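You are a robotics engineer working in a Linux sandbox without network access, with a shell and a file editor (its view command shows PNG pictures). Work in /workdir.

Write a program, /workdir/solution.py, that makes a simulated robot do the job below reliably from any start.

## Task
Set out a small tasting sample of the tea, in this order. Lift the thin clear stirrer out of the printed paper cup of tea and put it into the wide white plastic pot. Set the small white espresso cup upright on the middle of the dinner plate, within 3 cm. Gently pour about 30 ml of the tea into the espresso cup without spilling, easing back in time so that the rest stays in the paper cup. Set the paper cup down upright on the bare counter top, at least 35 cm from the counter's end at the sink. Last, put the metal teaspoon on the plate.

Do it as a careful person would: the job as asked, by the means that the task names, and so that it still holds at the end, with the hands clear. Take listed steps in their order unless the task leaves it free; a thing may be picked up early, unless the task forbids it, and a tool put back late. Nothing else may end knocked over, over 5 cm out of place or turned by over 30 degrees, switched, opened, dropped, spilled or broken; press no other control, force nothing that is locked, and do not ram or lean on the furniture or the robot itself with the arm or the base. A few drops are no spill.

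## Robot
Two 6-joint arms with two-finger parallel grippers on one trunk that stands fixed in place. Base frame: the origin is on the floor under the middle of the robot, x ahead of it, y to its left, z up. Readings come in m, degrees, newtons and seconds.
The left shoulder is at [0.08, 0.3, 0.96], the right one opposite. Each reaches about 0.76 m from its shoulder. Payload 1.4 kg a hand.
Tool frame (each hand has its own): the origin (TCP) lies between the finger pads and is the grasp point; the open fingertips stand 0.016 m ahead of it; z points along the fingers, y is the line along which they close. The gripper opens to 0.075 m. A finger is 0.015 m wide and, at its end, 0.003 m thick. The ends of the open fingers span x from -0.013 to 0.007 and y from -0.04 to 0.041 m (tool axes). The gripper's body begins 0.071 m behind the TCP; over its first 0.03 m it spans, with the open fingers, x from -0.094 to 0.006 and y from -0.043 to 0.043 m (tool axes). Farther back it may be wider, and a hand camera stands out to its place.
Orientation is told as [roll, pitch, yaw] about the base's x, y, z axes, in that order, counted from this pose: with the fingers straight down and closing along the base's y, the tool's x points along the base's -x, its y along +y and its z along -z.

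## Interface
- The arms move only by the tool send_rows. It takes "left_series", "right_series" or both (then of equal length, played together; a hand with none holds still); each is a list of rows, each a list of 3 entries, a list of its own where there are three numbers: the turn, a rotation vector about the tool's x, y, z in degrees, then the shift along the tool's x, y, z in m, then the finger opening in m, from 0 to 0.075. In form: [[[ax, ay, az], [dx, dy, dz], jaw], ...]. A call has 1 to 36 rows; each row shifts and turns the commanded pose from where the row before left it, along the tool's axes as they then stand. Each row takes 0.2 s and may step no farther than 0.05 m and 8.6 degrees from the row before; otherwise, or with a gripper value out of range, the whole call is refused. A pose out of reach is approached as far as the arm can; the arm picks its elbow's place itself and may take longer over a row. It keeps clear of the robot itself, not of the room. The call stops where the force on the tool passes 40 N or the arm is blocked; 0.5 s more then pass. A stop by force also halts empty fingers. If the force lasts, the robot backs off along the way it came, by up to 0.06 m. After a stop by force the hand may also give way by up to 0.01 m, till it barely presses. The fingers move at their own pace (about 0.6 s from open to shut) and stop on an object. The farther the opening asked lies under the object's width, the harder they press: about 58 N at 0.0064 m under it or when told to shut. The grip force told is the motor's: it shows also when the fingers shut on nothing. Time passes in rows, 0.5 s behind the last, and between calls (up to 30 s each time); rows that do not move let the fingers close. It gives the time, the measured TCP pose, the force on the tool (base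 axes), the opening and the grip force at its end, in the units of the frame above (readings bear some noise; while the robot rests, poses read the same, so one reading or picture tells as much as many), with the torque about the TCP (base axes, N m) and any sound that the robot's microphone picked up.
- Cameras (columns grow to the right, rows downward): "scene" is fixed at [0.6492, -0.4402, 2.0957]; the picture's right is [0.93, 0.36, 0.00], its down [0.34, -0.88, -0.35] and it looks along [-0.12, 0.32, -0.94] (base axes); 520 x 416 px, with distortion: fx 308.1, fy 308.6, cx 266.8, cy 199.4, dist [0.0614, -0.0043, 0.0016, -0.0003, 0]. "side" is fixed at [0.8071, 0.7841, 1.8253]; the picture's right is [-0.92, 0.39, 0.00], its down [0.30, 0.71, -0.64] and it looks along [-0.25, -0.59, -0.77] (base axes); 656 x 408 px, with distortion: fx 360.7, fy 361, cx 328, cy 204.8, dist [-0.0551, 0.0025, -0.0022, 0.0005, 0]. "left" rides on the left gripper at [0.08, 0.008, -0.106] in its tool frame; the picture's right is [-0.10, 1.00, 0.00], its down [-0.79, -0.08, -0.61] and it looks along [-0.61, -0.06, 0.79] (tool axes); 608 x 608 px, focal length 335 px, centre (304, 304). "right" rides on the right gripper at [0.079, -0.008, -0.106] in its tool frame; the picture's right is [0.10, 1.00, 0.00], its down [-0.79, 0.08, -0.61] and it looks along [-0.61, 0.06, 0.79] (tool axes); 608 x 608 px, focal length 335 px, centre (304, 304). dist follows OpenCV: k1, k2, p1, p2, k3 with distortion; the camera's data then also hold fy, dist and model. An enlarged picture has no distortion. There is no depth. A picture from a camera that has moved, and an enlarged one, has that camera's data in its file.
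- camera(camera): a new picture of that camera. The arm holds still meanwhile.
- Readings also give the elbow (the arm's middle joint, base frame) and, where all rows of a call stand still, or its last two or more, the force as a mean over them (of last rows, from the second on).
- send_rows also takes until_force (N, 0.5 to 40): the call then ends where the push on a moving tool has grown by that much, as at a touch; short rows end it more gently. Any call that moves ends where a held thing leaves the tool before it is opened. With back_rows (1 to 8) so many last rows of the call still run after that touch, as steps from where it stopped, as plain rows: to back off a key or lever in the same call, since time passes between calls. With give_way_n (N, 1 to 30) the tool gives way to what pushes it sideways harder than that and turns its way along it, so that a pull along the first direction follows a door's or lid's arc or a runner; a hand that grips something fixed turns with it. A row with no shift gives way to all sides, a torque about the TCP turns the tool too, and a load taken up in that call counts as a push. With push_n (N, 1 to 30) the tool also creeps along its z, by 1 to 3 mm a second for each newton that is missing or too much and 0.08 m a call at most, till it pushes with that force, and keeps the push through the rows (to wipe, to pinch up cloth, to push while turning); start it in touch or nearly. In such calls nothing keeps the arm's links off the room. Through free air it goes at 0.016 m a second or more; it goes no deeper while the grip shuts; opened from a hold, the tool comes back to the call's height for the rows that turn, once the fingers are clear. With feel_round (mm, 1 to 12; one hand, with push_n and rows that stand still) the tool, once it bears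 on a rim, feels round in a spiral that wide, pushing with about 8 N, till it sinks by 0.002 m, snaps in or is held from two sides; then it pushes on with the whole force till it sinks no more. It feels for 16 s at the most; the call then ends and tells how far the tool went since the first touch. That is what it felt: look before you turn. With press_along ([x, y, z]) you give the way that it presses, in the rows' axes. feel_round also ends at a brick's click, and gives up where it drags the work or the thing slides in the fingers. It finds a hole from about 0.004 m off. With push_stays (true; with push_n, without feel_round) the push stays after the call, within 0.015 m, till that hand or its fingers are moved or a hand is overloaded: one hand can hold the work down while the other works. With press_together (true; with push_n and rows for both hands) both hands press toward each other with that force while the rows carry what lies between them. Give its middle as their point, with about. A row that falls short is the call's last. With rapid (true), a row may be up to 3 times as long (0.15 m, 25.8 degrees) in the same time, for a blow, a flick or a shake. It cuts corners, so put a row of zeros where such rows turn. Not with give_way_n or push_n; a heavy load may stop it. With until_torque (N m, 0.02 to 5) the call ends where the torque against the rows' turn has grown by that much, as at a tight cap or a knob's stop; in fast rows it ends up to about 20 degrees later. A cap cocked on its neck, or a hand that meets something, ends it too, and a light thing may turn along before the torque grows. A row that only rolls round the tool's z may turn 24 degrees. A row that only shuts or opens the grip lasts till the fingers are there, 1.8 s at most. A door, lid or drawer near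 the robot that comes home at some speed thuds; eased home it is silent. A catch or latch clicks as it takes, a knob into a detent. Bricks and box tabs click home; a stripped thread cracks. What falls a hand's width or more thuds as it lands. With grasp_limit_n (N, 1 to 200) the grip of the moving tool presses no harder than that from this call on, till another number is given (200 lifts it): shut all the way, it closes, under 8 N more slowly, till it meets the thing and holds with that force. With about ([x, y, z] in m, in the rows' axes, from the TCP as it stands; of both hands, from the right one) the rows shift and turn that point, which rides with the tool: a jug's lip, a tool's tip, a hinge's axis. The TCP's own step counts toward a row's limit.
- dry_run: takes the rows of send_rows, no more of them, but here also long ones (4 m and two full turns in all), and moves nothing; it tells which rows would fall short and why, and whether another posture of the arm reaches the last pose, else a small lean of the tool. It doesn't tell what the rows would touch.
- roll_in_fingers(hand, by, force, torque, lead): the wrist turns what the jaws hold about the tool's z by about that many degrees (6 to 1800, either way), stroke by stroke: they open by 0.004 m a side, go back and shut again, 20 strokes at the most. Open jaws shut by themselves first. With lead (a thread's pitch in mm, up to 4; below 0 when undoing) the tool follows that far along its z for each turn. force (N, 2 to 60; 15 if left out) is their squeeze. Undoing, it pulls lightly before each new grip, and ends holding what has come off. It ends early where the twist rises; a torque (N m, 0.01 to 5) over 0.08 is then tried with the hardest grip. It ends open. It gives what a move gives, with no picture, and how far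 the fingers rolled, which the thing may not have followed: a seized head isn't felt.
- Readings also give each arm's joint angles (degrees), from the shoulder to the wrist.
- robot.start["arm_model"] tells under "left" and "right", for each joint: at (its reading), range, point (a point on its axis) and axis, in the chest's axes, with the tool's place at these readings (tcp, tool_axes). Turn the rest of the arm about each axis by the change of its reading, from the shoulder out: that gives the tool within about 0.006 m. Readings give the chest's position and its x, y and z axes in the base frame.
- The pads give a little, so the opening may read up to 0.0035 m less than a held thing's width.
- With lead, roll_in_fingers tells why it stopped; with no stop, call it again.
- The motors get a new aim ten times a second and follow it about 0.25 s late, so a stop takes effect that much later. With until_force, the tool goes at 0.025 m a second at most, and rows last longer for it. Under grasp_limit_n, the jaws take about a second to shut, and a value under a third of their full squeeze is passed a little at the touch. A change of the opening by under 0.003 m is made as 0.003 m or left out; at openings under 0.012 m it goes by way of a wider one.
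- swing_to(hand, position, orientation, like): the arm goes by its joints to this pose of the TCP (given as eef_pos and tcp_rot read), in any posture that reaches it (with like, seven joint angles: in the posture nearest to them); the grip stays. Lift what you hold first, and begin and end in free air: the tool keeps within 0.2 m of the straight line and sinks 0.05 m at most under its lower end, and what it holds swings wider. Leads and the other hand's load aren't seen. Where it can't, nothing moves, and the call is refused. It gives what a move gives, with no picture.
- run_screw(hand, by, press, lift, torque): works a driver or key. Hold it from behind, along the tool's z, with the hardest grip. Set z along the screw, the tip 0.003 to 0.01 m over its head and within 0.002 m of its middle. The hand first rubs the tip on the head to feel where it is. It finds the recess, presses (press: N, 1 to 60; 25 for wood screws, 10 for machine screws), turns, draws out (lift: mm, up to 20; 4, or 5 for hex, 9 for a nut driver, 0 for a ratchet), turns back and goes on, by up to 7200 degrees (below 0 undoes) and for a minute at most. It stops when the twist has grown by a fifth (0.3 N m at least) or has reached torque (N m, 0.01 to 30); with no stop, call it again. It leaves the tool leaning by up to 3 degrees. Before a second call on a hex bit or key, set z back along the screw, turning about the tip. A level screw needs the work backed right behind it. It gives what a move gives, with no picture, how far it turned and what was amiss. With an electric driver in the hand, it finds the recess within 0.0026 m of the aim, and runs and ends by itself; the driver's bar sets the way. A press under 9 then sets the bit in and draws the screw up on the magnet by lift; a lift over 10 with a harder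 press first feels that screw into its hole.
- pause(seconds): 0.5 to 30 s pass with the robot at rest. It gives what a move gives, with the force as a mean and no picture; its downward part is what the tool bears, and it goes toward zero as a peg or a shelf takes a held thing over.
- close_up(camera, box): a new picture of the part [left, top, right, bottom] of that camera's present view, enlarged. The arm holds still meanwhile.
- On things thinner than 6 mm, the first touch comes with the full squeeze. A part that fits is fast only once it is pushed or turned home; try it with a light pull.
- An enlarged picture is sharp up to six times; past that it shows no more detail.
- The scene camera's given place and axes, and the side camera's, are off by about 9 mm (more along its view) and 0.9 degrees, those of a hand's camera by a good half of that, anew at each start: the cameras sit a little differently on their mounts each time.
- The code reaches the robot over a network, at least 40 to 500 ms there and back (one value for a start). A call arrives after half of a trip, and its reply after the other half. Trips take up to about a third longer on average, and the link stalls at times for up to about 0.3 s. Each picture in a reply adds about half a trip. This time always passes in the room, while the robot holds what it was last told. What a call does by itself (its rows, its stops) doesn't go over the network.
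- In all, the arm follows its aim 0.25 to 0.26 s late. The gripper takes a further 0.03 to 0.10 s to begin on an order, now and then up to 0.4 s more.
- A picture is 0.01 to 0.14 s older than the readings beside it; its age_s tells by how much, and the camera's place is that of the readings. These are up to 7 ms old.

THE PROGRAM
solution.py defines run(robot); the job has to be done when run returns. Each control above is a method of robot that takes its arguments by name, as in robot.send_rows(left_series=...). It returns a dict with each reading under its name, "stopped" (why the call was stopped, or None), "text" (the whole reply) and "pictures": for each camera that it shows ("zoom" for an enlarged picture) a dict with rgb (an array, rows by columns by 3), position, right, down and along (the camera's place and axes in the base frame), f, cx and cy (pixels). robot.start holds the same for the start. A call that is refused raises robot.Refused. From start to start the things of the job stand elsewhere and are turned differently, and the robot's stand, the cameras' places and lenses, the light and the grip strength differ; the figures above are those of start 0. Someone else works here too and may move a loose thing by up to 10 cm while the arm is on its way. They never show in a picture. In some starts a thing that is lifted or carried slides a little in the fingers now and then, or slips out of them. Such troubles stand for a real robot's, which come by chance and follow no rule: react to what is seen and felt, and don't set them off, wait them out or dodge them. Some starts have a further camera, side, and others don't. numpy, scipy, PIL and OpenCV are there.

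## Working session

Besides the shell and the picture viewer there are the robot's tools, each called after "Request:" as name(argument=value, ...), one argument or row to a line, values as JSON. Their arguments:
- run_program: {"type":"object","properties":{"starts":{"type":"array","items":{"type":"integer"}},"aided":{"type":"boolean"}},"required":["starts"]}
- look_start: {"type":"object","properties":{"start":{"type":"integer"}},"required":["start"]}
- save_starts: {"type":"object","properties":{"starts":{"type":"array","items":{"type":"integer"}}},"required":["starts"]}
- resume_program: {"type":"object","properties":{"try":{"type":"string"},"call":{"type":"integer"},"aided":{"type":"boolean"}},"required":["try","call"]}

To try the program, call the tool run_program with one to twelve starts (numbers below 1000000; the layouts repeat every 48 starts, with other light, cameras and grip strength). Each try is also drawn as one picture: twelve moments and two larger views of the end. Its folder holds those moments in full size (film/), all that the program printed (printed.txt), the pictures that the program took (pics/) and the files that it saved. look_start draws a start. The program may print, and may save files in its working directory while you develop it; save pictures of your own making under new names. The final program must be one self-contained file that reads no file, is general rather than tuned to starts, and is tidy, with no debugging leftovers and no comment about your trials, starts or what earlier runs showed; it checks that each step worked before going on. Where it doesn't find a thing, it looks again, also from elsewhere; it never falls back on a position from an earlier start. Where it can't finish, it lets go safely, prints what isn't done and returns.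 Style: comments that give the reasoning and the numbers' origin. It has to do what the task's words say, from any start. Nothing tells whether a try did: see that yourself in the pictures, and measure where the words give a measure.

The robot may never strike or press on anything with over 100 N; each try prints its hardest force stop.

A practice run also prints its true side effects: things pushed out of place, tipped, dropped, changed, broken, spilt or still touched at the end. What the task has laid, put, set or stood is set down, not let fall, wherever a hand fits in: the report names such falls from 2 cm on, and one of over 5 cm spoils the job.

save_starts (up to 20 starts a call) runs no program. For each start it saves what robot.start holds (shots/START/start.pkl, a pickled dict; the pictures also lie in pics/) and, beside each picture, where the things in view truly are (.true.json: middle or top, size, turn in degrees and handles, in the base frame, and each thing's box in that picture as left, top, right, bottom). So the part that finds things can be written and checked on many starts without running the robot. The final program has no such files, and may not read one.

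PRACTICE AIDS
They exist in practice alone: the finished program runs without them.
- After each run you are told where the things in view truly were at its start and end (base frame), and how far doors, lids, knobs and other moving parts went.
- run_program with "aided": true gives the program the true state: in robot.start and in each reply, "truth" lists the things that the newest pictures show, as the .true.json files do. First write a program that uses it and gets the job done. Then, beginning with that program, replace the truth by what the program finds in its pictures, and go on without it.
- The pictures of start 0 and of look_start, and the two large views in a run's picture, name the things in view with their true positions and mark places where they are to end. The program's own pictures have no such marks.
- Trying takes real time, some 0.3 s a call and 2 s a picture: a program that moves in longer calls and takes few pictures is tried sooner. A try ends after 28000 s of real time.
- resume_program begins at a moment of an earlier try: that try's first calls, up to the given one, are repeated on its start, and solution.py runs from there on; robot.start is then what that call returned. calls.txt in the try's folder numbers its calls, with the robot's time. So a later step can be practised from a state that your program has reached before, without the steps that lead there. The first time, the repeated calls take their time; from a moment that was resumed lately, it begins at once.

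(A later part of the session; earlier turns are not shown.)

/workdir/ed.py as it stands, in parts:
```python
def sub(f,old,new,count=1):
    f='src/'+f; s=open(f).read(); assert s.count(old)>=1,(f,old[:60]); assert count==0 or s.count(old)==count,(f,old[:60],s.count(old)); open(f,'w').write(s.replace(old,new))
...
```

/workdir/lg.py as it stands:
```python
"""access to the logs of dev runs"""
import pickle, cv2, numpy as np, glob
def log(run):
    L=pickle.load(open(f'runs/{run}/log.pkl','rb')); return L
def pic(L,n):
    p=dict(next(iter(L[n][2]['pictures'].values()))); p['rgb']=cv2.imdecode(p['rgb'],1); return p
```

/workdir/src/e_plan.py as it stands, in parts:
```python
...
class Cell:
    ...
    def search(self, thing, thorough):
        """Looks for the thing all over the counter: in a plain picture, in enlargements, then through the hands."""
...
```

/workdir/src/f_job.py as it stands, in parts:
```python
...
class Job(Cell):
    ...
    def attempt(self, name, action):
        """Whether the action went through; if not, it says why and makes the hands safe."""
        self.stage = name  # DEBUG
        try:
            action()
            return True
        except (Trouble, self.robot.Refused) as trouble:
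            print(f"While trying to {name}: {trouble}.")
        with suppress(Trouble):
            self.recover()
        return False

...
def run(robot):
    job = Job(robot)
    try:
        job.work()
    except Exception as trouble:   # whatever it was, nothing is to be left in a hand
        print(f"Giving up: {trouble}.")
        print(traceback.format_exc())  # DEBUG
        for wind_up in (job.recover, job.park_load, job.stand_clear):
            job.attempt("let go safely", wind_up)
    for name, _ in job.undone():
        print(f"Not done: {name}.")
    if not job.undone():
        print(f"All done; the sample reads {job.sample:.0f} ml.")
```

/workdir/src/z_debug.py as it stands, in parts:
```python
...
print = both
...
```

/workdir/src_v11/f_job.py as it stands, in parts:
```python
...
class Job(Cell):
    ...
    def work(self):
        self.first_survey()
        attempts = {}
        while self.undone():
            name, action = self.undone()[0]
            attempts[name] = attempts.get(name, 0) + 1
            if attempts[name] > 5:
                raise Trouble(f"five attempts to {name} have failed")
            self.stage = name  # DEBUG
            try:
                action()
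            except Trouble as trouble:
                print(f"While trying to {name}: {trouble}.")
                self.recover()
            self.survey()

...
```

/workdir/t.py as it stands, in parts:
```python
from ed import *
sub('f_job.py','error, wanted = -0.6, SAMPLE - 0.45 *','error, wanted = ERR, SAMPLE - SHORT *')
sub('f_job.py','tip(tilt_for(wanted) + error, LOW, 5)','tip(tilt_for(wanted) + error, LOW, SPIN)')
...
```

```bash
cd /workdir && cat src/b_things.py; cat dry.py | head -60; head -40 fake.py; cat replay.py
```

```text
# ---------------------------------------------------------------------------- the things
# The shapes are taken from enlarged pictures of the things and are good to 1 mm.
# A thing's own frame has its origin under its middle, z up; `pose` is where it is believed to be.

FINGERTIP = np.array([0.007, 0.0, 0.016])   # the corner that is lowest when the fingers slant down
NEARBY = np.stack(combinations(*[np.arange(-15, 16) * 0.001] * 2, [0]), 1)   # the shifts that a close look tries


class Thing:
    name = ""
    radius = 0.0      # of the circle that it fills on the counter
    turns = (0.0,)    # the turns about z that a search has to try
    hull = None       # points whose convex hull encloses it

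    # The likeness that will do, and that ends a search. Clutter can mimic nearly half of a thing's edges.
    likely, sure = 0.52, 0.6

    opening, parting = 0.075, 0.075   # between the fingers on the way in, and on the way out
    shut, squeeze = 0.0, 20           # the opening asked and the newtons allowed in the grip
    widths = (-1, 1)                  # what such a grip can read; anything, if it is too thin to be felt
    approach = (0.0, 0.0)             # how far back and up from the grasp the last straight move begins
    glide = 0.0                       # how far back it hovers before it is set down, which saves reach

    def __init__(self, pose=None, vessel=None):
        self.pose = pose
        self.vessel = vessel           # what it stands in, if anything
        self.seen = pose is not None   # whether the last look found it,
        self.view = None               # and in which close-up

    @property
    def place(self):
        return self.pose[:3, 3]

    def outline(self, eye):
        """Its edges in its own frame, as seen from `eye` in that frame."""
        raise NotImplementedError

    def edges(self, eye, pose=None):
        """Its edges in the room, as seen from `eye`."""
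        pose = self.pose if pose is None else pose
        return placed(self.outline(pose[:3, :3].T @ (eye - pose[:3, 3])), pose)

    def sign(self):
        """Outlines that show from every side and all have to be there, for searching the counter."""
        return [self.outline(UP)]

    def examine(self, view, guess):
        """Its likeness near the guess in a close-up, which is the share of its edges found, and its pose there."""
        match = edge_match(view, edge_field(view, 1.0), self.edges(view.eye, guess), NEARBY)
        near = shifted(guess, NEARBY[match.argmax()])
        points, along = self.edges(view.eye, near)
        x, found, *_ = fit(view, lambda x: (points + [*x, 0], along), [0, 0], [0.005, 0.005], (3, 2, 2))
        return found.mean(), shifted(near, [*x, 0])

    def grasps(self):
        """Tool poses that can take it, its pose in the tool's frame after each, and a cost for each."""
        raise NotImplementedError

    def landings(self, grip):
        """The grips to reckon with when it is set down from this one, and a cost for each."""
        return grip[None], 0.0

    def posts(self):
        """Upright cylinders (x, y, radius, top) that enclose it where it stands."""
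        return [(x, y, 0.006, z) for x, y, z in carry(self.pose, self.hull)]


class Vessel(Thing):
    """A round vessel; `profile` lists (outer radius, height) from its foot to its rim."""
    profile = None
    wall = 0.0        # the rim's thickness
    inset = 0.0       # how far within the profile its hollow lies,
    floor = 0.003     # and how high that begins
    give = 0.0        # the share by which each newton of grip narrows it

    def __init__(self):
        super().__init__()
        self.radius, self.height = self.profile[-1]
        self.hull = np.vstack([circle(self.inside(z) + self.inset, z, 16)[0] for z in np.linspace(0, self.height, 9)])

    def inside(self, height):
        return np.interp(height, self.profile[:, 1], self.profile[:, 0]) - self.inset

    def holds(self, level, tilt=0.0):
        """Millilitres under a level surface that meets the wall's low side at this height."""
        z, step = np.linspace(self.floor, level, 400, retstep=True)
        r = self.inside(z)
        # Each slice is wet beyond a chord, whose distance from the axis shrinks toward the floor.
        chord = np.clip((self.inside(level) - (level - z) / np.tan(np.radians(tilt) + 1e-9)) / r, -1, 1)
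        return 1e6 * step * (r * r * (np.arccos(chord) - chord * np.sqrt(1 - chord ** 2))).sum()

    def tilt_that_leaves(self, millilitres):
        tilts = np.arange(85.0, 0, -1)
        return np.interp(millilitres, [self.holds(self.height, t) for t in tilts], tilts)

    def outline(self, eye):
        steps = np.diff(self.profile, axis=0)
        normals = np.vstack([[0, -1], unit(np.c_[steps[:, 1], -steps[:, 0]]), [0, 1]])
        parts = []
        for k, (r, z) in enumerate(self.profile):
            points, along = circle(r, z, int(r / 0.0005))   # a point every 3 mm
            out = np.cross(along, UP)
            below, above = (((n[0] * out + n[1] * UP) * (eye - points)).sum(1) > 0 for n in normals[k:k + 2])
            if k == len(steps):
                # On the near side the rim shows against the inside, so its inner edge is the clear one.
                points = points - self.wall * out * (below & above)[:, None]
                shows = below | above
            else:
                shows = below != above
                parts += self.flanks(eye, k, normals[k + 1])
            parts.append((points[shows], along[shows]))
        return join(parts)

    def flanks(self, eye, k, normal):
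        """The two lines along which the view grazes the wall between rings k and k + 1."""
        (r0, z0), (r1, z1) = self.profile[k:k + 2]
        cos = (normal[0] * r0 - normal[1] * (eye[2] - z0)) / (normal[0] * np.hypot(*eye[:2]) + 1e-9)
        if abs(cos) >= 1:
            return []
        lines = [np.array([r0 * out + z0 * UP, r1 * out + z1 * UP])
                 for out in heading(bearing(eye) + np.array([1, -1]) * np.degrees(np.arccos(cos)))]
        return [polyline(ends, [int(np.linalg.norm(np.cross(ends[1] - ends[0], unit(eye))) / 0.003) + 1])
                for ends in lines]

    def sign(self):
        return [circle(self.radius, self.height, 72)]

    def shows(self, points, eye):
        """Which points in or over it an eye above sees clear of the rim."""
        over_rim = points[..., 2] - self.place[2] - self.height
        at_rim = points - (eye - points) * (over_rim / (eye - points)[..., 2])[..., None]
        out = np.linalg.norm((at_rim - self.place)[..., :2], axis=-1) - self.radius
        return (out < -self.wall - 0.0015) | ((out > 0.0015) & (over_rim > 0))

    def landings(self, grip):
        """Once it has swung between the pads, it may have to land on an edge of its foot.
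        From 12 degrees it drops flat by 5 mm; it would topple at 30."""
        lean = np.arange(-12, 13, 3.0)
        edge = self.profile[0, 0] * np.abs(np.sin(np.radians(lean)))
        return rigid(about(1, lean) @ grip[:3, :3], grip[:3, 3] - edge[:, None] * grip[:3, 2]), (lean / 5) ** 2

    def posts(self):
        return [(*self.place[:2], self.radius, self.place[2] + self.height)]


class Pot(Vessel):
    name, profile, wall, inset = "plastic pot", np.array([(0.036, 0), (0.0452, 0.0615)]), 0.0025, 0.0025


class PaperCup(Vessel):
    name, profile, wall, inset = "paper cup", np.array([(0.0234, 0), (0.0348, 0.0884)]), 0.0008, 0.0022
    give = 0.0097
    # It is 64.5 mm wide at the pads and yields 1.6 N a millimetre, so 56 mm asks for about 12 N,
    # twice what keeps it from slipping.
    shut, widths, approach = 0.056, (0.045, 0.068), (0.065, 0.01)

    def grasps(self):
        """From the side, with the fingers flat enough to leave the front of the rim free to pour.
        The flatter grasp is higher up, for the camera under the hand. Its x then points ahead."""
        azimuth, pitch = combinations(np.arange(0, 360, 7.5), [25, 30])
        own = rigid(pointing(0.0, pitch), [-0.006, 0, 0] + np.interp(pitch, [25, 30], [0.057, 0.052])[:, None] * UP)
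        return rigid(about(2, azimuth), self.place) @ own, np.linalg.inv(own), 0.3 * (pitch < 30)


class EspressoCup(Vessel):
    """Its handle, 7 mm thick, lies along its own x and reaches 51 mm from the axis."""
    name, wall, inset = "espresso cup", 0.0034, 0.0039
    profile = np.array([(0.0176, 0), (0.0278, 0.0204), (0.0308, 0.0556)])
    handle = polyline(np.array([[0.033, 0, 0.0455], [0.042, 0, 0.0465], [0.0475, 0, 0.039],
                                [0.0455, 0, 0.027], [0.037, 0, 0.02]]), [6, 5, 4, 3])
    widths, approach, glide = (0.052, 0.064), (0.045, 0.035), 0.015

    def grasps(self):
        """Round its body, with the handle between the fingers or well ahead of their tips."""
        azimuth, pitch = combinations(np.r_[-48:49:6, 156:205:6], [28, 32, 37, 43, 50])
        height = np.interp(pitch, [28, 37], [0.048, 0.04])
        own = rigid(pointing(azimuth, pitch), height[:, None] * UP - 0.004 * heading(azimuth))
        near_finger = np.where(azimuth < 90, azimuth / 48, (azimuth - 180) / 24)
        return self.pose @ own, np.linalg.inv(own), 0.3 * near_finger ** 4 + 0.1 * ((pitch - 38) / 10) ** 2

    def posts(self):
        return super().posts() + [(*(self.place + out * self.pose[:3, 0])[:2], 0.005, self.place[2] + 0.05)
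                                  for out in (0.036, 0.046)]


class Plate(Thing):
    name, radius, height = "dinner plate", 0.12, 0.024
    floor = 0.005   # height of its flat middle
    hull = circle(radius, 0.02, 24)[0]

    def outline(self, eye):
        """Its edge and both sides of the blue line."""
        return join([circle(0.1197, 0.0201, 120), circle(0.1113, 0.0195, 70), circle(0.1073, 0.0191, 70)])

    def surface(self, points, radius=0.0):
        """How high it stands within `radius` of these points: flat out to 72 mm, then a raised border."""
        out = np.linalg.norm((points - self.place)[..., :2], axis=-1)
        out = np.clip(self.radius, out - radius, out + radius)
        return COUNTER + np.interp(out, [0.072, 0.088, 0.12, 0.125], [self.floor, 0.017, 0.023, 0])

    def posts(self):
        return []


class Flat(Thing):
    """A thin thing that lies along its own x."""
    radius = 0.02
    opening, parting, approach, glide = 0.034, 0.022, (0.01, 0.04), 0.01
    pinches = {}                    # the places along it where it may be taken, each with a cost
    skews = (-30, -15, 0, 15, 30)   # by how much the fingers may come askew

    def grasps(self):
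        """From either end, with the fingertips down on the counter. Fingers that come askew turn it
        into line as they shut, so its grip is the same as without."""
        end, along, askew, pitch = combinations([0, 180], list(self.pinches), self.skews, [40, 45, 52, 60, 70, 80])
        pinch, axes = along[:, None] * [1, 0, 0], pointing(end, pitch)
        own = rigid(axes, -axes @ FINGERTIP - 0.003 * heading(end))
        return (self.pose @ rigid(about(2, askew), pinch) @ own, np.linalg.inv(shifted(own, pinch)),
                0.1 * ((pitch - 60) / 20) ** 2 + 0.6 * (askew / 30) ** 2 + [self.pinches[x] for x in along])


class Spoon(Flat):
    """140 mm long with its bowl toward its own x; the handle arches up to the neck."""
    name, turns, widths = "teaspoon", np.arange(0, 360, 6.0), (0.001, 0.012)
    side = np.array([[-0.07, 0.002, 0.003], [-0.066, 0.0045, 0.003], [-0.045, 0.0045, 0.002],
                     [-0.02, 0.0037, 0.007], [0.0, 0.003, 0.011], [0.022, 0.0023, 0.013]])
    bowl = heading(np.arange(-160, 161, 20.0)) @ [[0.0225, 0, -0.002], [0, 0.0145, 0], [0, 0, 0]] + [0.0475, 0, 0.0095]
    hull = np.vstack([side, side * [1, -1, 1], bowl[::2], [[0.0475, 0, 0.0]]])
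    pinches = {-0.004: 0.0, -0.02: 0.3}   # near its balance
    likely, sure = 0.38, 0.5              # it mirrors the counter, so stretches of its edge fade

    def sign(self):
        return [join([polyline(self.side * [1, y, 1], [1, 10, 12, 10, 10]) for y in (1, -1)]),
                polyline(self.bowl, [3] * 16)]

    def outline(self, eye):
        return join(self.sign())

    def examine(self, view, guess):
        """Straight edges abound, so handle and bowl are judged apart and both have to agree.
        On the plate's border it lies rolled."""
        parts, field, tries = self.sign(), edge_field(view, 1.0), []
        rolls = [0, -16, 16, -32, 32] if guess[2, 3] > COUNTER else [0]
        for angle, roll in zip(*combinations(np.arange(-8, 9, 2), rolls)):
            turned = guess @ rigid(about(2, angle) @ about(0, roll))
            match = np.prod([np.maximum(edge_match(view, field, placed(part, turned), NEARBY), 0) for part in parts], 0)
            tries.append((np.sqrt(match.max()), shifted(turned, NEARBY[match.argmax()])))
        likeness, near = max(tries, key=lambda t: t[0])

        def pose_at(x):
            return rigid(about(2, x[2]) @ near[:3, :3], near[:3, 3] + [x[0], x[1], 0])

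        best = fit(view, lambda x: placed(join(parts), pose_at(x)), np.zeros(3), [0.003, 0.003, 2], (3, 2, 2))
        pose = pose_at(best.x)
        return likeness, rigid(about(2, bearing(pose[:3, 0])), pose[:3, 3])


class Stirrer(Thing):
    """A strip 115 x 6 x 2 mm. Its origin is its foot, its z runs along it, its y lies level."""
    name, length = "stirrer", 0.115
    hull = np.linspace(0, length, 13)[:, None] * UP
    opening, parting, squeeze, approach = 0.07, 0.025, 15, (0.05, 0.03)
    from_feet = np.eye(4)[None]   # its pose as told from each end that may be its foot

    def grasps(self):
        """By its top, over the cup's mouth, about the way that it leans. Fingers that come askew
        meet over its foot and sweep its top along the rim, so that the foot does not shove the cup."""
        askew, pitch = combinations(np.arange(-45, 46, 7.5), [20, 28, 35, 45])
        azimuth, slant = bearing(self.pose[:3, 2]) + askew, tilt_of(self.pose)
        sweep = self.length * np.sin(np.radians(slant)) * np.sin(np.radians(askew))
        excess = sweep - np.clip(sweep, -0.022, 0.022)   # the open fingers have to pass it with 13 mm to spare
        held = rigid(about(2, azimuth) @ about(1, slant), self.place - excess[:, None] * heading(azimuth + 90))
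        pinch = held[:, :3, 3] + (self.length - 0.003) * held[:, :3, 2] - 0.004 * heading(azimuth)
        tools = rigid(pointing(azimuth, pitch), pinch)
        return tools, np.linalg.inv(tools) @ held, 0.8 * (askew / 45) ** 2 + 0.2 * ((pitch - 35) / 15) ** 2


class FallenStirrer(Flat):
    """The stirrer as it lies on the counter, if it has slipped out of the fingers."""
    name, squeeze = Stirrer.name, Stirrer.squeeze
    hull = (Stirrer.hull - Stirrer.length / 2 * UP) @ about(1, -90) + 0.001 * UP
    from_feet = rigid(about(1, -90) @ about(2, [0, 180]), Stirrer.length / 2 * UP)
    pinches = {-0.048: 0.0, -0.03: 0.3, 0.03: 0.3, 0.048: 0.0}
    skews, opening = np.arange(-45, 46, 15), 0.04   # it may lie crosswise where the hand can only point outward
    likely = 0.2   # it is faint, and if it stands on its side, only one of its edges fits

    def outline(self, eye):
        return join([polyline(self.hull[[0, -1]] + [0, y, 0], [40]) for y in (0.003, -0.003)])
"""dry run of the job's planning on a kinematic fake, with the truth in place of the pictures"""
import sys, time, traceback, numpy as np, importlib
import tools, fake
import solution as S
from solution import *
S.print=lambda *a: S.out(*a)
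def dry(start, verbose=False):
    S.LINES.clear(); S.LOG.clear()
    T=tools.truth(start); rb=fake.Fake(start); job=S.Job(rb)
    def pos(n): t=T[n]; return np.array(t.get('centre',t.get('top')))
    cup=pos('paper cup'); 
    ey=T['espresso cup']['yaw']
    job.plate.pose=rigid(place=[*pos('dinner plate')[:2],.85]); job.pot.pose=rigid(place=[*pos('plastic pot')[:2],.85]); job.cup.pose=rigid(place=[*cup[:2],.85])
    job.espresso.pose=rigid(about(2,ey),[*(pos('espresso cup')-.01*heading(ey))[:2],.85])
    if 'teaspoon' in T: job.spoon.pose=rigid(about(2,T['teaspoon']['yaw']),[*pos('teaspoon')[:2],.85])
    else: return 'nospoon'
    job.stirrer.pose=rigid(about(2,-38.)@about(1,28.),job.cup.place+[0,0,.005]-.02*heading(-38.)); job.stirrer.vessel=job.cup
    for t in job.standing(): t.seen=True
    job.tea=75.
    chart=job.overhead.chart(); job.front,job.end=counter_edges(chart,job.plate)
    room=bare_room(chart,job.front,job.end); job.bare=np.dstack([chart.ground[...,:2],room])[::8,::8].reshape(-1,3)
    job.locate=lambda *a,**k:None
    end=job.end; job.end=-9.
    job.aim=lambda *a,**k:None
    def find():
        if np.linalg.norm((job.stirrer.place-job.pot.place)[:2])<.04: job.stirrer.vessel=job.pot
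    def survey():
        loaded=next((a for a in job.arms if a.load is not None),None)
        for a in job.arms:
            if a is not loaded: job.rest(a)
        if loaded is None: find()
        else: job.step_aside(loaded,job.pot if loaded.load is job.stirrer else job.plate)
        if job.unread: job.sample,job.unread=job.contents(job.espresso),False
    job.survey=survey
    def contents(v):
        job.look_into(v)
        return 70. if v is job.cup else 17. if job.sample==0 else 30.
    job.contents=contents
    def cal(arm):
        if arm.calibrated: return
        middle=np.mean([t.place for t in job.landmarks()],axis=0); arm.jaw=OPEN
        job.travel(arm,arm.facing(arm.azimuth_of(middle),.36,COUNTER+.25,48)); arm.calibrated=True
    job.calibrate=cal
    def first():
        for a in job.arms: job.rest(a)
        job.end=end; [job.calibrate(job.nearest_arm(t)) for t in job.landmarks()]
    job.first_survey=first
    for a in job.arms:
        a.sight=lambda *x:Sighting(False,{}); a.picture=lambda:job.overhead.lens
        a.holding=lambda a=a:a.load is not None
        a.touch_down=lambda goal,a=a:a.slide(goal,.04)
    def soft(h,p,R):
        a=job.arms[h=='left']; c=a.inverse(rigid(R,p))[0]; q=a.inverse(a.reading())[0]
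        T=a.forward(c-np.clip(c-q,*LEAD)); return T[:3,3],T[:3,:3]
    rb.soft=soft
    t0=time.time(); res='ok'
    try: job.work()
    except Exception as e: res=traceback.format_exc() if not isinstance(e,Trouble) else str(e)
    info=[l.strip() for l in S.LINES if l.startswith(('  plan','While','  pour')) or 'lookout' in l or ' pour ' in l]
    if verbose: print('\n'.join(S.LINES))
"""kinematic stand-in for the robot: catches exceptions and infeasible poses without pictures"""
import numpy as np, copy
from tools import *
class Fake:
    class Refused(Exception): pass
    def __init__(s,start):
        s.start=load(start); s.r={k:v for k,v in s.start.items() if k!='pictures'}; s.r['text']=''; s.rows=0; s.cmd={}; s.soft=lambda h,p,R:(p,R); s.calls=0
    def send_rows(s,**kw):
        for h in ('left','right'):
            if h+'_series' not in kw: continue
            p,R=s.cmd.get(h) or pose(s.r,h); rows=kw[h+'_series']; assert 1<=len(rows)<=36
            for a,d,j in rows:
                if np.linalg.norm(a)>8.6 or np.linalg.norm(d)>.05 or not 0<=j<=.075: raise s.Refused(str((a,d,j)))
                p=p+R@d; R=R@Rot.from_rotvec(a,degrees=True).as_matrix()
            s.cmd[h]=(p,R); p,R=s.soft(h,p,R)
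            s.r=dict(s.r); s.r[h+'_eef_pos']=p.round(5).tolist(); s.r[h+'_tcp_rot']=Rot.from_matrix(R@R0).as_euler('xyz',degrees=True).round(3).tolist(); s.r[h+'_gripper_width']=j
        s.r['time_s']+=.2*len(rows)+.8; s.calls+=1
        return s.r
    def pause(s,seconds): return s.r
    def camera(s,camera): return {'pictures':{camera:s.start['pictures'][camera]},'stopped':None,'text':''}
    def close_up(s,camera,box): return {'pictures':{'zoom':s.start['pictures'][camera]},'stopped':None,'text':''}
"""replays a dev run's log through the present source; writes the state files into the run's folder"""
import sys,os,pickle,cv2,numpy as np,tools,lg
import solution as S
run=sys.argv[1]; stop=int(sys.argv[2]) if len(sys.argv)>2 else 10**9
L=lg.log(run); start=int(run.split('start')[1])
class Stop(BaseException): pass
class R:
    class Refused(Exception): pass
    def __init__(s): s.start=tools.load(start); s.n=0
    def __getattr__(s,name):
        def f(**kw):
            if s.n>=min(stop,len(L)): raise Stop
            e=L[s.n]; assert e[0]==name,(s.n,e[0],name); s.n+=1
            r=dict(e[2])
            if name=='send_rows': r={**e[3],**r}
            if 'pictures' in r: r['pictures']={k:{**p,'rgb':cv2.imdecode(p['rgb'],1)} for k,p in r['pictures'].items()}
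            return r
        return f
rb=R(); job=S.Job(rb); os.makedirs(f'/workdir/rp/{run}',exist_ok=True); os.chdir(f'/workdir/rp/{run}')
try: job.work()
except Stop: S.dump(job,'state_%03d.pkl'%rb.n)
except S.Trouble as t: print(t)
open('trace.txt','w').write('\n'.join(S.LINES)+'\n')
```

```bash
cd /workdir && python - <<'E'
from ed import *
sub('b_things.py','''    give = 0.0        # the share by which each newton of grip narrows it

''','''
''')
sub('b_things.py','''    widths = (-1, 1) ''','''    give = 0.0                        # the share by which each newton of grip narrows it
    widths = (-1, 1) ''')
sub('f_job.py','''        except (Trouble, self.robot.Refused) as trouble:
            print(f"While trying to {name}: {trouble}.")
        with suppress(Trouble):
''','''        except Exception as trouble:   # a refused call or a failed fit is no worse than other trouble
            print(f"While trying to {name}: {trouble}.")
            if not isinstance(trouble, Trouble): print("BUG", traceback.format_exc()[-300:])  # DEBUG
        with suppress(Exception):
''')
sub('f_job.py','''    except Exception as trouble:   # whatever it was, nothing is to be left in a hand
        print(f"Giving up: {trouble}.")
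        print(traceback.format_exc())  # DEBUG
''','''    except Trouble as trouble:
        print(f"Giving up: {trouble}.")
''')
E
python build.py; cat src/z_debug.py | tail -30; sed -n 60,80p dry.py; timeout 500 python dry.py 0 4 29 2>&1 | cut -c1-220 | tail -20
```

```text
2044 lines
    labs = [(t.view, t.view.lab, t.view.clear) for t in (s.plate, s.pot, s.cup, s.espresso, s.spoon) if t.view is not None]
    for v, _, c in labs: v.lab, v.clear = None, np.packbits(c > .5, axis=1)
    pickle.dump(s, open(name, 'wb')); s.robot, s.steps, s.readings = keep
    for v, l, c in labs: v.lab, v.clear = l, c
import sys, types
if __name__ != 'solution':
    _m = sys.modules['solution'] = types.ModuleType('solution')
    for _n, _c in list(globals().items()):
        if isinstance(_c, type) and _c.__module__ == __name__: _c.__module__ = 'solution'; setattr(_m, _n, _c)
class Unp(pickle.Unpickler):
    def find_class(s, m, n): return globals()[n] if n in globals() and not m.startswith(('numpy', 'builtins', 'collections')) else super().find_class(m, n)
def restore(robot, name):
    import types
    old = Unp(open(name, 'rb')).load(); old.robot = robot
    for v in {id(t.view): t.view for t in (old.plate, old.pot, old.cup, old.espresso, old.spoon) if t.view is not None}.values():
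        v.clear = np.unpackbits(v.clear, axis=1)[:, :v.rgb.shape[1]].astype(np.float32)
        v.lab = cv2.GaussianBlur(cv2.cvtColor(v.rgb.astype(np.float32) / 255, cv2.COLOR_RGB2Lab), (0, 0), 0.8)
    d = dict(old.__dict__); init = Cell.__init__; Cell.__init__ = lambda *a: None
    Job.__init__(old, robot); Cell.__init__ = init; d.pop('steps'); old.__dict__.update(d)
    return old
Cell.call, Cell.note = call, note
_run = run
def run(robot):
    try: _run(robot)
    except Exception: both(traceback.format_exc())
    finally:
        open('trace.txt', 'w').write('\n'.join(LINES) + '\n')
        for e in LOG:
            for p in e[2].get('pictures', {}).values(): p['rgb'] = cv2.imencode('.png', p['rgb'])[1]
        pickle.dump(LOG, open('log.pkl', 'wb')); pickle.dump(LEADS, open('leads.pkl', 'wb'))
    if verbose: print('\n'.join(S.LINES))
    return '%s | sim %.0f s, %d calls, cpu %.0f s\n     '%(res,rb.r['time_s'],rb.calls,time.time()-t0)+'\n     '.join(info)
print=S._print
if __name__=='__main__':
    ss=[int(a) for a in sys.argv[1:]]
    for s in ss or [s for s in tools.starts() if s<48]: print(s,dry(s,len(ss)==1),flush=True)
     plan stirrer right 1.22 az -8.0 pitch 20.0
     plan espresso cup left 1.16 az -60.0 pitch 28.0
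     31 lookout [ 0.46  0.65 -0.1   1.05 50.47 67.55]
     plan paper cup left 2.71 az -38.0 pitch 25.0
     39 pour [ 70.    57.62  65.75  75.    80.     1.81  11.31 717.6   10.  ]
     47 lookout [ 1.13  0.6   0.01  1.21 48.42 98.16]
     49 pour [ 70.    62.14  65.75  75.    80.     1.76  11.94 717.6   10.  ]
     56 lookout [ 1.13  0.6   0.01  1.21 48.42 98.16]
     plan teaspoon right inf az 59.0 pitch 60.0
     plan teaspoon left 1.39 az -15.0 pitch 40.0
29 ok | sim 208 s, 75 calls, cpu 8 s
     plan stirrer right 0.38 az -38.0 pitch 35.0
     plan espresso cup right 0.2 az 6.0 pitch 37.0
     29 lookout [  0.44   0.51  -0.39   1.05  52.64 -65.04]
     plan paper cup right 1.01 az -15.0 pitch 30.0
     37 pour [ 70.    57.62  65.75  97.5   70.     0.92  24.3  666.1    0.  ]
     45 lookout [  0.92   0.57  -0.12   1.09  50.91 -97.58]
     47 pour [ 70.    62.14  65.75  97.5   70.     0.9   25.05 666.1    0.  ]
     54 lookout [  0.92   0.57  -0.12   1.09  50.91 -97.58]
     plan teaspoon right 0.98 az 21.0 pitch 45.0
```

```bash
cd /workdir && python - <<'E'
import lg,glob
for run in ['027_start29','027_start31','027_start36']:
    for k,e in enumerate(lg.log(run)):
        if 'left the' in e[2].get('text','') or e[2].get('stopped'): print(run,k,e[0],repr(e[2].get('stopped')),[l for l in e[2]['text'].splitlines() if 'left the' in l][:1])
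E
grep -h "While" runs/02[0-9]*/printed.txt runs/01[5-9]*/printed.txt | sort | uniq -c | sort -rn | head -12
```

```text
027_start29 135 send_rows None ['stopped in row 3 (right hand): the held thing left the tool; the commanded pose is now the measured one']
027_start31 59 send_rows None ['stopped in row 6 (right hand): the held thing left the tool; the commanded pose is now the measured one']
027_start36 149 send_rows None ['stopped in row 6 (right hand): the held thing left the tool; the commanded pose is now the measured one']
     21 While trying to put the stirrer into the pot: neither arm can reach the stirrer and take it on.
     20 While trying to put the stirrer into the pot: dropped on purpose.
     12 While trying to set the espresso cup on the plate: the espresso cup is no longer where it was.
      8 While trying to put the stirrer into the pot: the stirrer is nowhere to be seen.
      6 While trying to put the stirrer into the pot: the fingers have missed the stirrer.
      6 While trying to pour the sample: neither arm can reach the paper cup and take it on.
      5 While trying to set the paper cup down: the paper cup cannot be set down as it is held.
      5 While trying to set the espresso cup on the plate: neither arm can reach the espresso cup and take it on.
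      4 While trying to set the espresso cup on the plate: the espresso cup has slipped out of the fingers.
      4 While trying to pour the sample: dropped on purpose.
      3 While trying to put the teaspoon on the plate: the teaspoon has slipped out of the fingers.
      2 While trying to set the espresso cup on the plate: the dinner plate is no longer where it was.
```

Request:
run_program(
  starts=[188,221],
)

```text
start 188: the program ran to its end; ended at 257 s after 165 calls; force stops 0; side effects: none; picture: runs/035_start188/film.png
truly, at the start (base frame, m): drink stirrer middle [0.559, -0.405, 0.907], turned -92.0 degrees; deli pot middle [0.739, -0.528, 0.881], turned -77.0 degrees; espresso cup middle [0.462, -0.282, 0.878], turned -51.0 degrees; dinner plate middle [0.66, -0.23, 0.862], turned -90.0 degrees; paper cup middle [0.55, -0.398, 0.894], turned -90.0 degrees; cooled counter top top [0.71, 0.65, 0.85], turned -90.0 degrees; teaspoon middle [0.368, -0.532, 0.857], turned 113.0 degrees; ham pack middle [0.43, 0.25, 0.855], turned -90.0 degrees; mince portion middle [0.66, 0.37, 0.889], turned 56.0 degrees; cooled counter defrost button middle [0.322, -0.441, 0.678], slid to -0.0 (shut 0.0, open 0.004); cooled counter standby button middle [0.322, -0.441, 0.663], slid to -0.0 (shut 0.0, open 0.004); mince portion middle [0.66, 0.47, 0.889], turned 67.0 degrees; prep board middle [0.71, 0.47, 0.859], turned -88.0 degrees; mince portion middle [0.66, 0.57, 0.889], turned -174.0 degrees; mince portion middle [0.76, 0.47, 0.889], turned -101.0 degrees; deep steel pan middle [0.592, -0.818, 0.94], turned -1.0 degrees
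truly, at the end (base frame, m): drink stirrer middle [0.744, -0.515, 0.893], turned -100.0 degrees; deli pot middle [0.739, -0.528, 0.881], turned -77.0 degrees; espresso cup middle [0.672, -0.234, 0.883], turned -22.0 degrees; dinner plate middle [0.66, -0.23, 0.862], turned -90.0 degrees; paper cup middle [0.535, -0.04, 0.894], turned -47.0 degrees; cooled counter top top [0.71, 0.65, 0.85], turned -90.0 degrees; teaspoon middle [0.662, -0.29, 0.868], turned 162.0 degrees
truly, parts that move: cooled counter defrost button slides from 0 (shut) to 4 (open) mm: -0 at the start, -0 to -0 on the way, -0 at the end; cooled counter standby button slides from 0 (shut) to 4 (open) mm: -0 at the start, -0 to -0 on the way, -0 at the end; burger press ram slides from 0 (shut) to 97 (open) mm: -0 at the start, -0 to -0 on the way, -0 at the end; burger press lever turns from 0 (shut) to 92 (open) degrees: -0 at the start, -0 to -0 on the way, -0 at the end
All done; the sample reads 33 ml.

start 221: the program ran to its end; ended at 288 s after 164 calls; force stops 0; side effects: none; picture: runs/035_start221/film.png
truly, at the start (base frame, m): drink stirrer middle [0.559, -0.405, 0.907], turned -92.0 degrees; deli pot middle [0.726, -0.537, 0.881], turned 74.0 degrees; espresso cup middle [0.478, -0.244, 0.878], turned 6.0 degrees; dinner plate middle [0.71, -0.154, 0.862], turned 107.0 degrees; paper cup middle [0.55, -0.398, 0.894], turned -90.0 degrees; cooled counter top top [0.71, 0.65, 0.85], turned -90.0 degrees; teaspoon middle [0.397, -0.457, 0.857], turned -159.0 degrees; ham pack middle [0.43, 0.25, 0.855], turned -90.0 degrees; cooled counter defrost button middle [0.322, -0.441, 0.678], slid to -0.0 (shut 0.0, open 0.004); mince portion middle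 [0.66, 0.37, 0.889], turned 56.0 degrees; cooled counter standby button middle [0.322, -0.441, 0.663], slid to -0.0 (shut 0.0, open 0.004); mince portion middle [0.66, 0.47, 0.889], turned 67.0 degrees; prep board middle [0.71, 0.47, 0.859], turned -88.0 degrees; mince portion middle [0.66, 0.57, 0.889], turned -174.0 degrees; mince portion middle [0.76, 0.47, 0.889], turned -101.0 degrees; deep steel pan middle [0.592, -0.818, 0.94], turned -1.0 degrees
truly, at the end (base frame, m): drink stirrer middle [0.73, -0.524, 0.891], turned -6.0 degrees; deli pot middle [0.726, -0.537, 0.881], turned 74.0 degrees; espresso cup middle [0.721, -0.15, 0.883], turned 16.0 degrees; dinner plate middle [0.71, -0.154, 0.862], turned 107.0 degrees; paper cup middle [0.492, -0.02, 0.894], turned -50.0 degrees; cooled counter top top [0.71, 0.65, 0.85], turned -90.0 degrees; teaspoon middle [0.671, -0.101, 0.874], turned -145.0 degrees
truly, parts that move: cooled counter defrost button slides from 0 (shut) to 4 (open) mm: -0 at the start, -0 to -0 on the way, -0 at the end; cooled counter standby button slides from 0 (shut) to 4 (open) mm: -0 at the start, -0 to -0 on the way, -0 at the end; burger press ram slides from 0 (shut) to 97 (open) mm: -0 at the start, -0 to -0 on the way, -0 at the end; burger press lever turns from 0 (shut) to 92 (open) degrees: -0 at the start, -0 to -0 on the way, -0 at the end; condenser panel turns from 0 (shut) to 95 (open) degrees: 0 at the start, 0 to 0 on the way, 0 at the end
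All done; the sample reads 31 ml.
```

```bash
cd /workdir && python - <<'E'
import lg,glob,re,collections
C=collections.Counter()
for f in sorted(glob.glob('runs/0[12]*/log.pkl'))+sorted(glob.glob('runs/035*/log.pkl')):
    run=f.split('/')[1]
    try: L=lg.log(run)
    except Exception as e: continue
    for e in L:
        for l in e[2].get('text','').splitlines():
            if re.search('stop|reach|measured|sound|thud|short|block',l): C[(re.sub(r'[-\d.]+','#',l)[:170],repr(e[2].get('stopped'))[:40])]+=1
for k,v in C.most_common(25): print(v,k)
E
grep -n "def call" -A14 src/e_plan.py
```

```text
81 ('stops so far: #, the hardest at # N', 'None')
14 ('heard: thud', 'None')
9 ('stopped in row # (right hand): the held thing left the tool; the commanded pose is now the measured one', 'None')
5 ('left hand out of reach, approached as far as the arm can: row # (row #: the arm is stretched; short by # m and # degrees)', 'None')
4 ('stopped in row # (left hand): the force on the tool passed its limit at # N (the readings are from after the stop); the commanded pose is now the measured one', 'None')
4 ('right hand out of reach, approached as far as the arm can: row # (row #: joint # at its end (# is at the shoulder); short by # m and # degrees)', 'None')
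4 ('heard: thud, thud', 'None')
2 ("right hand out of reach, approached as far as the arm can: row # (row #: the arm would meet the robot's body; short by # m and # degrees)", 'None')
1 ('right hand out of reach, approached as far as the arm can: row # (row #: joint #, # at its end (# is at the shoulder); short by # m and # degrees)', 'None')
1 ('stopped in row # (right hand): the force on the tool passed its limit at # N (the readings are from after the stop); the commanded pose is now the measured one', 'None')
18:    def call(self, control, **arguments):
19-        reply = getattr(self.robot, control)(**arguments)
20-        if "left_eef_pos" in reply:
21-            self.readings = reply
22-        return reply
23-
24-    def holder(self, thing):
25-        return next((arm for arm in self.arms if arm.load is thing), None)
26-
27-    def nearest_arm(self, thing):
28-        return min(self.arms, key=lambda arm: np.linalg.norm(arm.root - thing.place))
29-
30-    def standing(self):
31-        things = self.plate, self.pot, self.cup, self.espresso, self.spoon, self.stirrer
32-        return [t for t in things if t.pose is not None and not self.holder(t)]
```

```bash
cd /workdir && python - <<'E'
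import lg
e=lg.log('027_start29')[135]; print(list(e[2].keys())); print({k:v for k,v in e[3].items() if k in('stopped',)})
E
sed -n 1,22p src/z_debug.py | cut -c1-200
```

```text
['text']
{'stopped': 'stopped in row 3 (right hand): the held thing left the tool; the commanded pose is now the measured one'}


import pickle, time, traceback
np.set_printoptions(suppress=True, linewidth=200)
_call = Cell.call
LOG = []
LEADS = []
T0 = time.time()
def call(s, name, **kw):
    r = _call(s, name, **kw)
    tag = getattr(s, 'stage', 'start')
    LOG.append((name, {k: v for k, v in kw.items() if 'series' not in k}, {k: v for k, v in r.items() if k != 'text'} if name != 'send_rows' else {'text': r['text']}, {k: v for k, v in s.readings.item
    if name == 'send_rows':
        h = 'right' if 'right_series' in kw else 'left'; a = s.arms[h == 'left']
        out('%d t=%.1f' % (len(LOG) - 1, r['time_s']), h[0], len(kw[h + '_series']), a.pose[:3, 3].round(4), r[h + '_tcp_rot'], 'F', r[h + '_contact_force'], 'w', r[h + '_gripper_width'], r[h + '_grip
            *[l for l in r['text'].split('\n') if l and not l.startswith(('left_', 'right_', 'chest', 'time')) and 'joints allow' not in l], r['stopped'] or '')
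    return r
LINES = []
def out(*a): LINES.append(' '.join(map(str, a)))
def both(*a): out(*a); _print(*a)
_print = print
print = both
```

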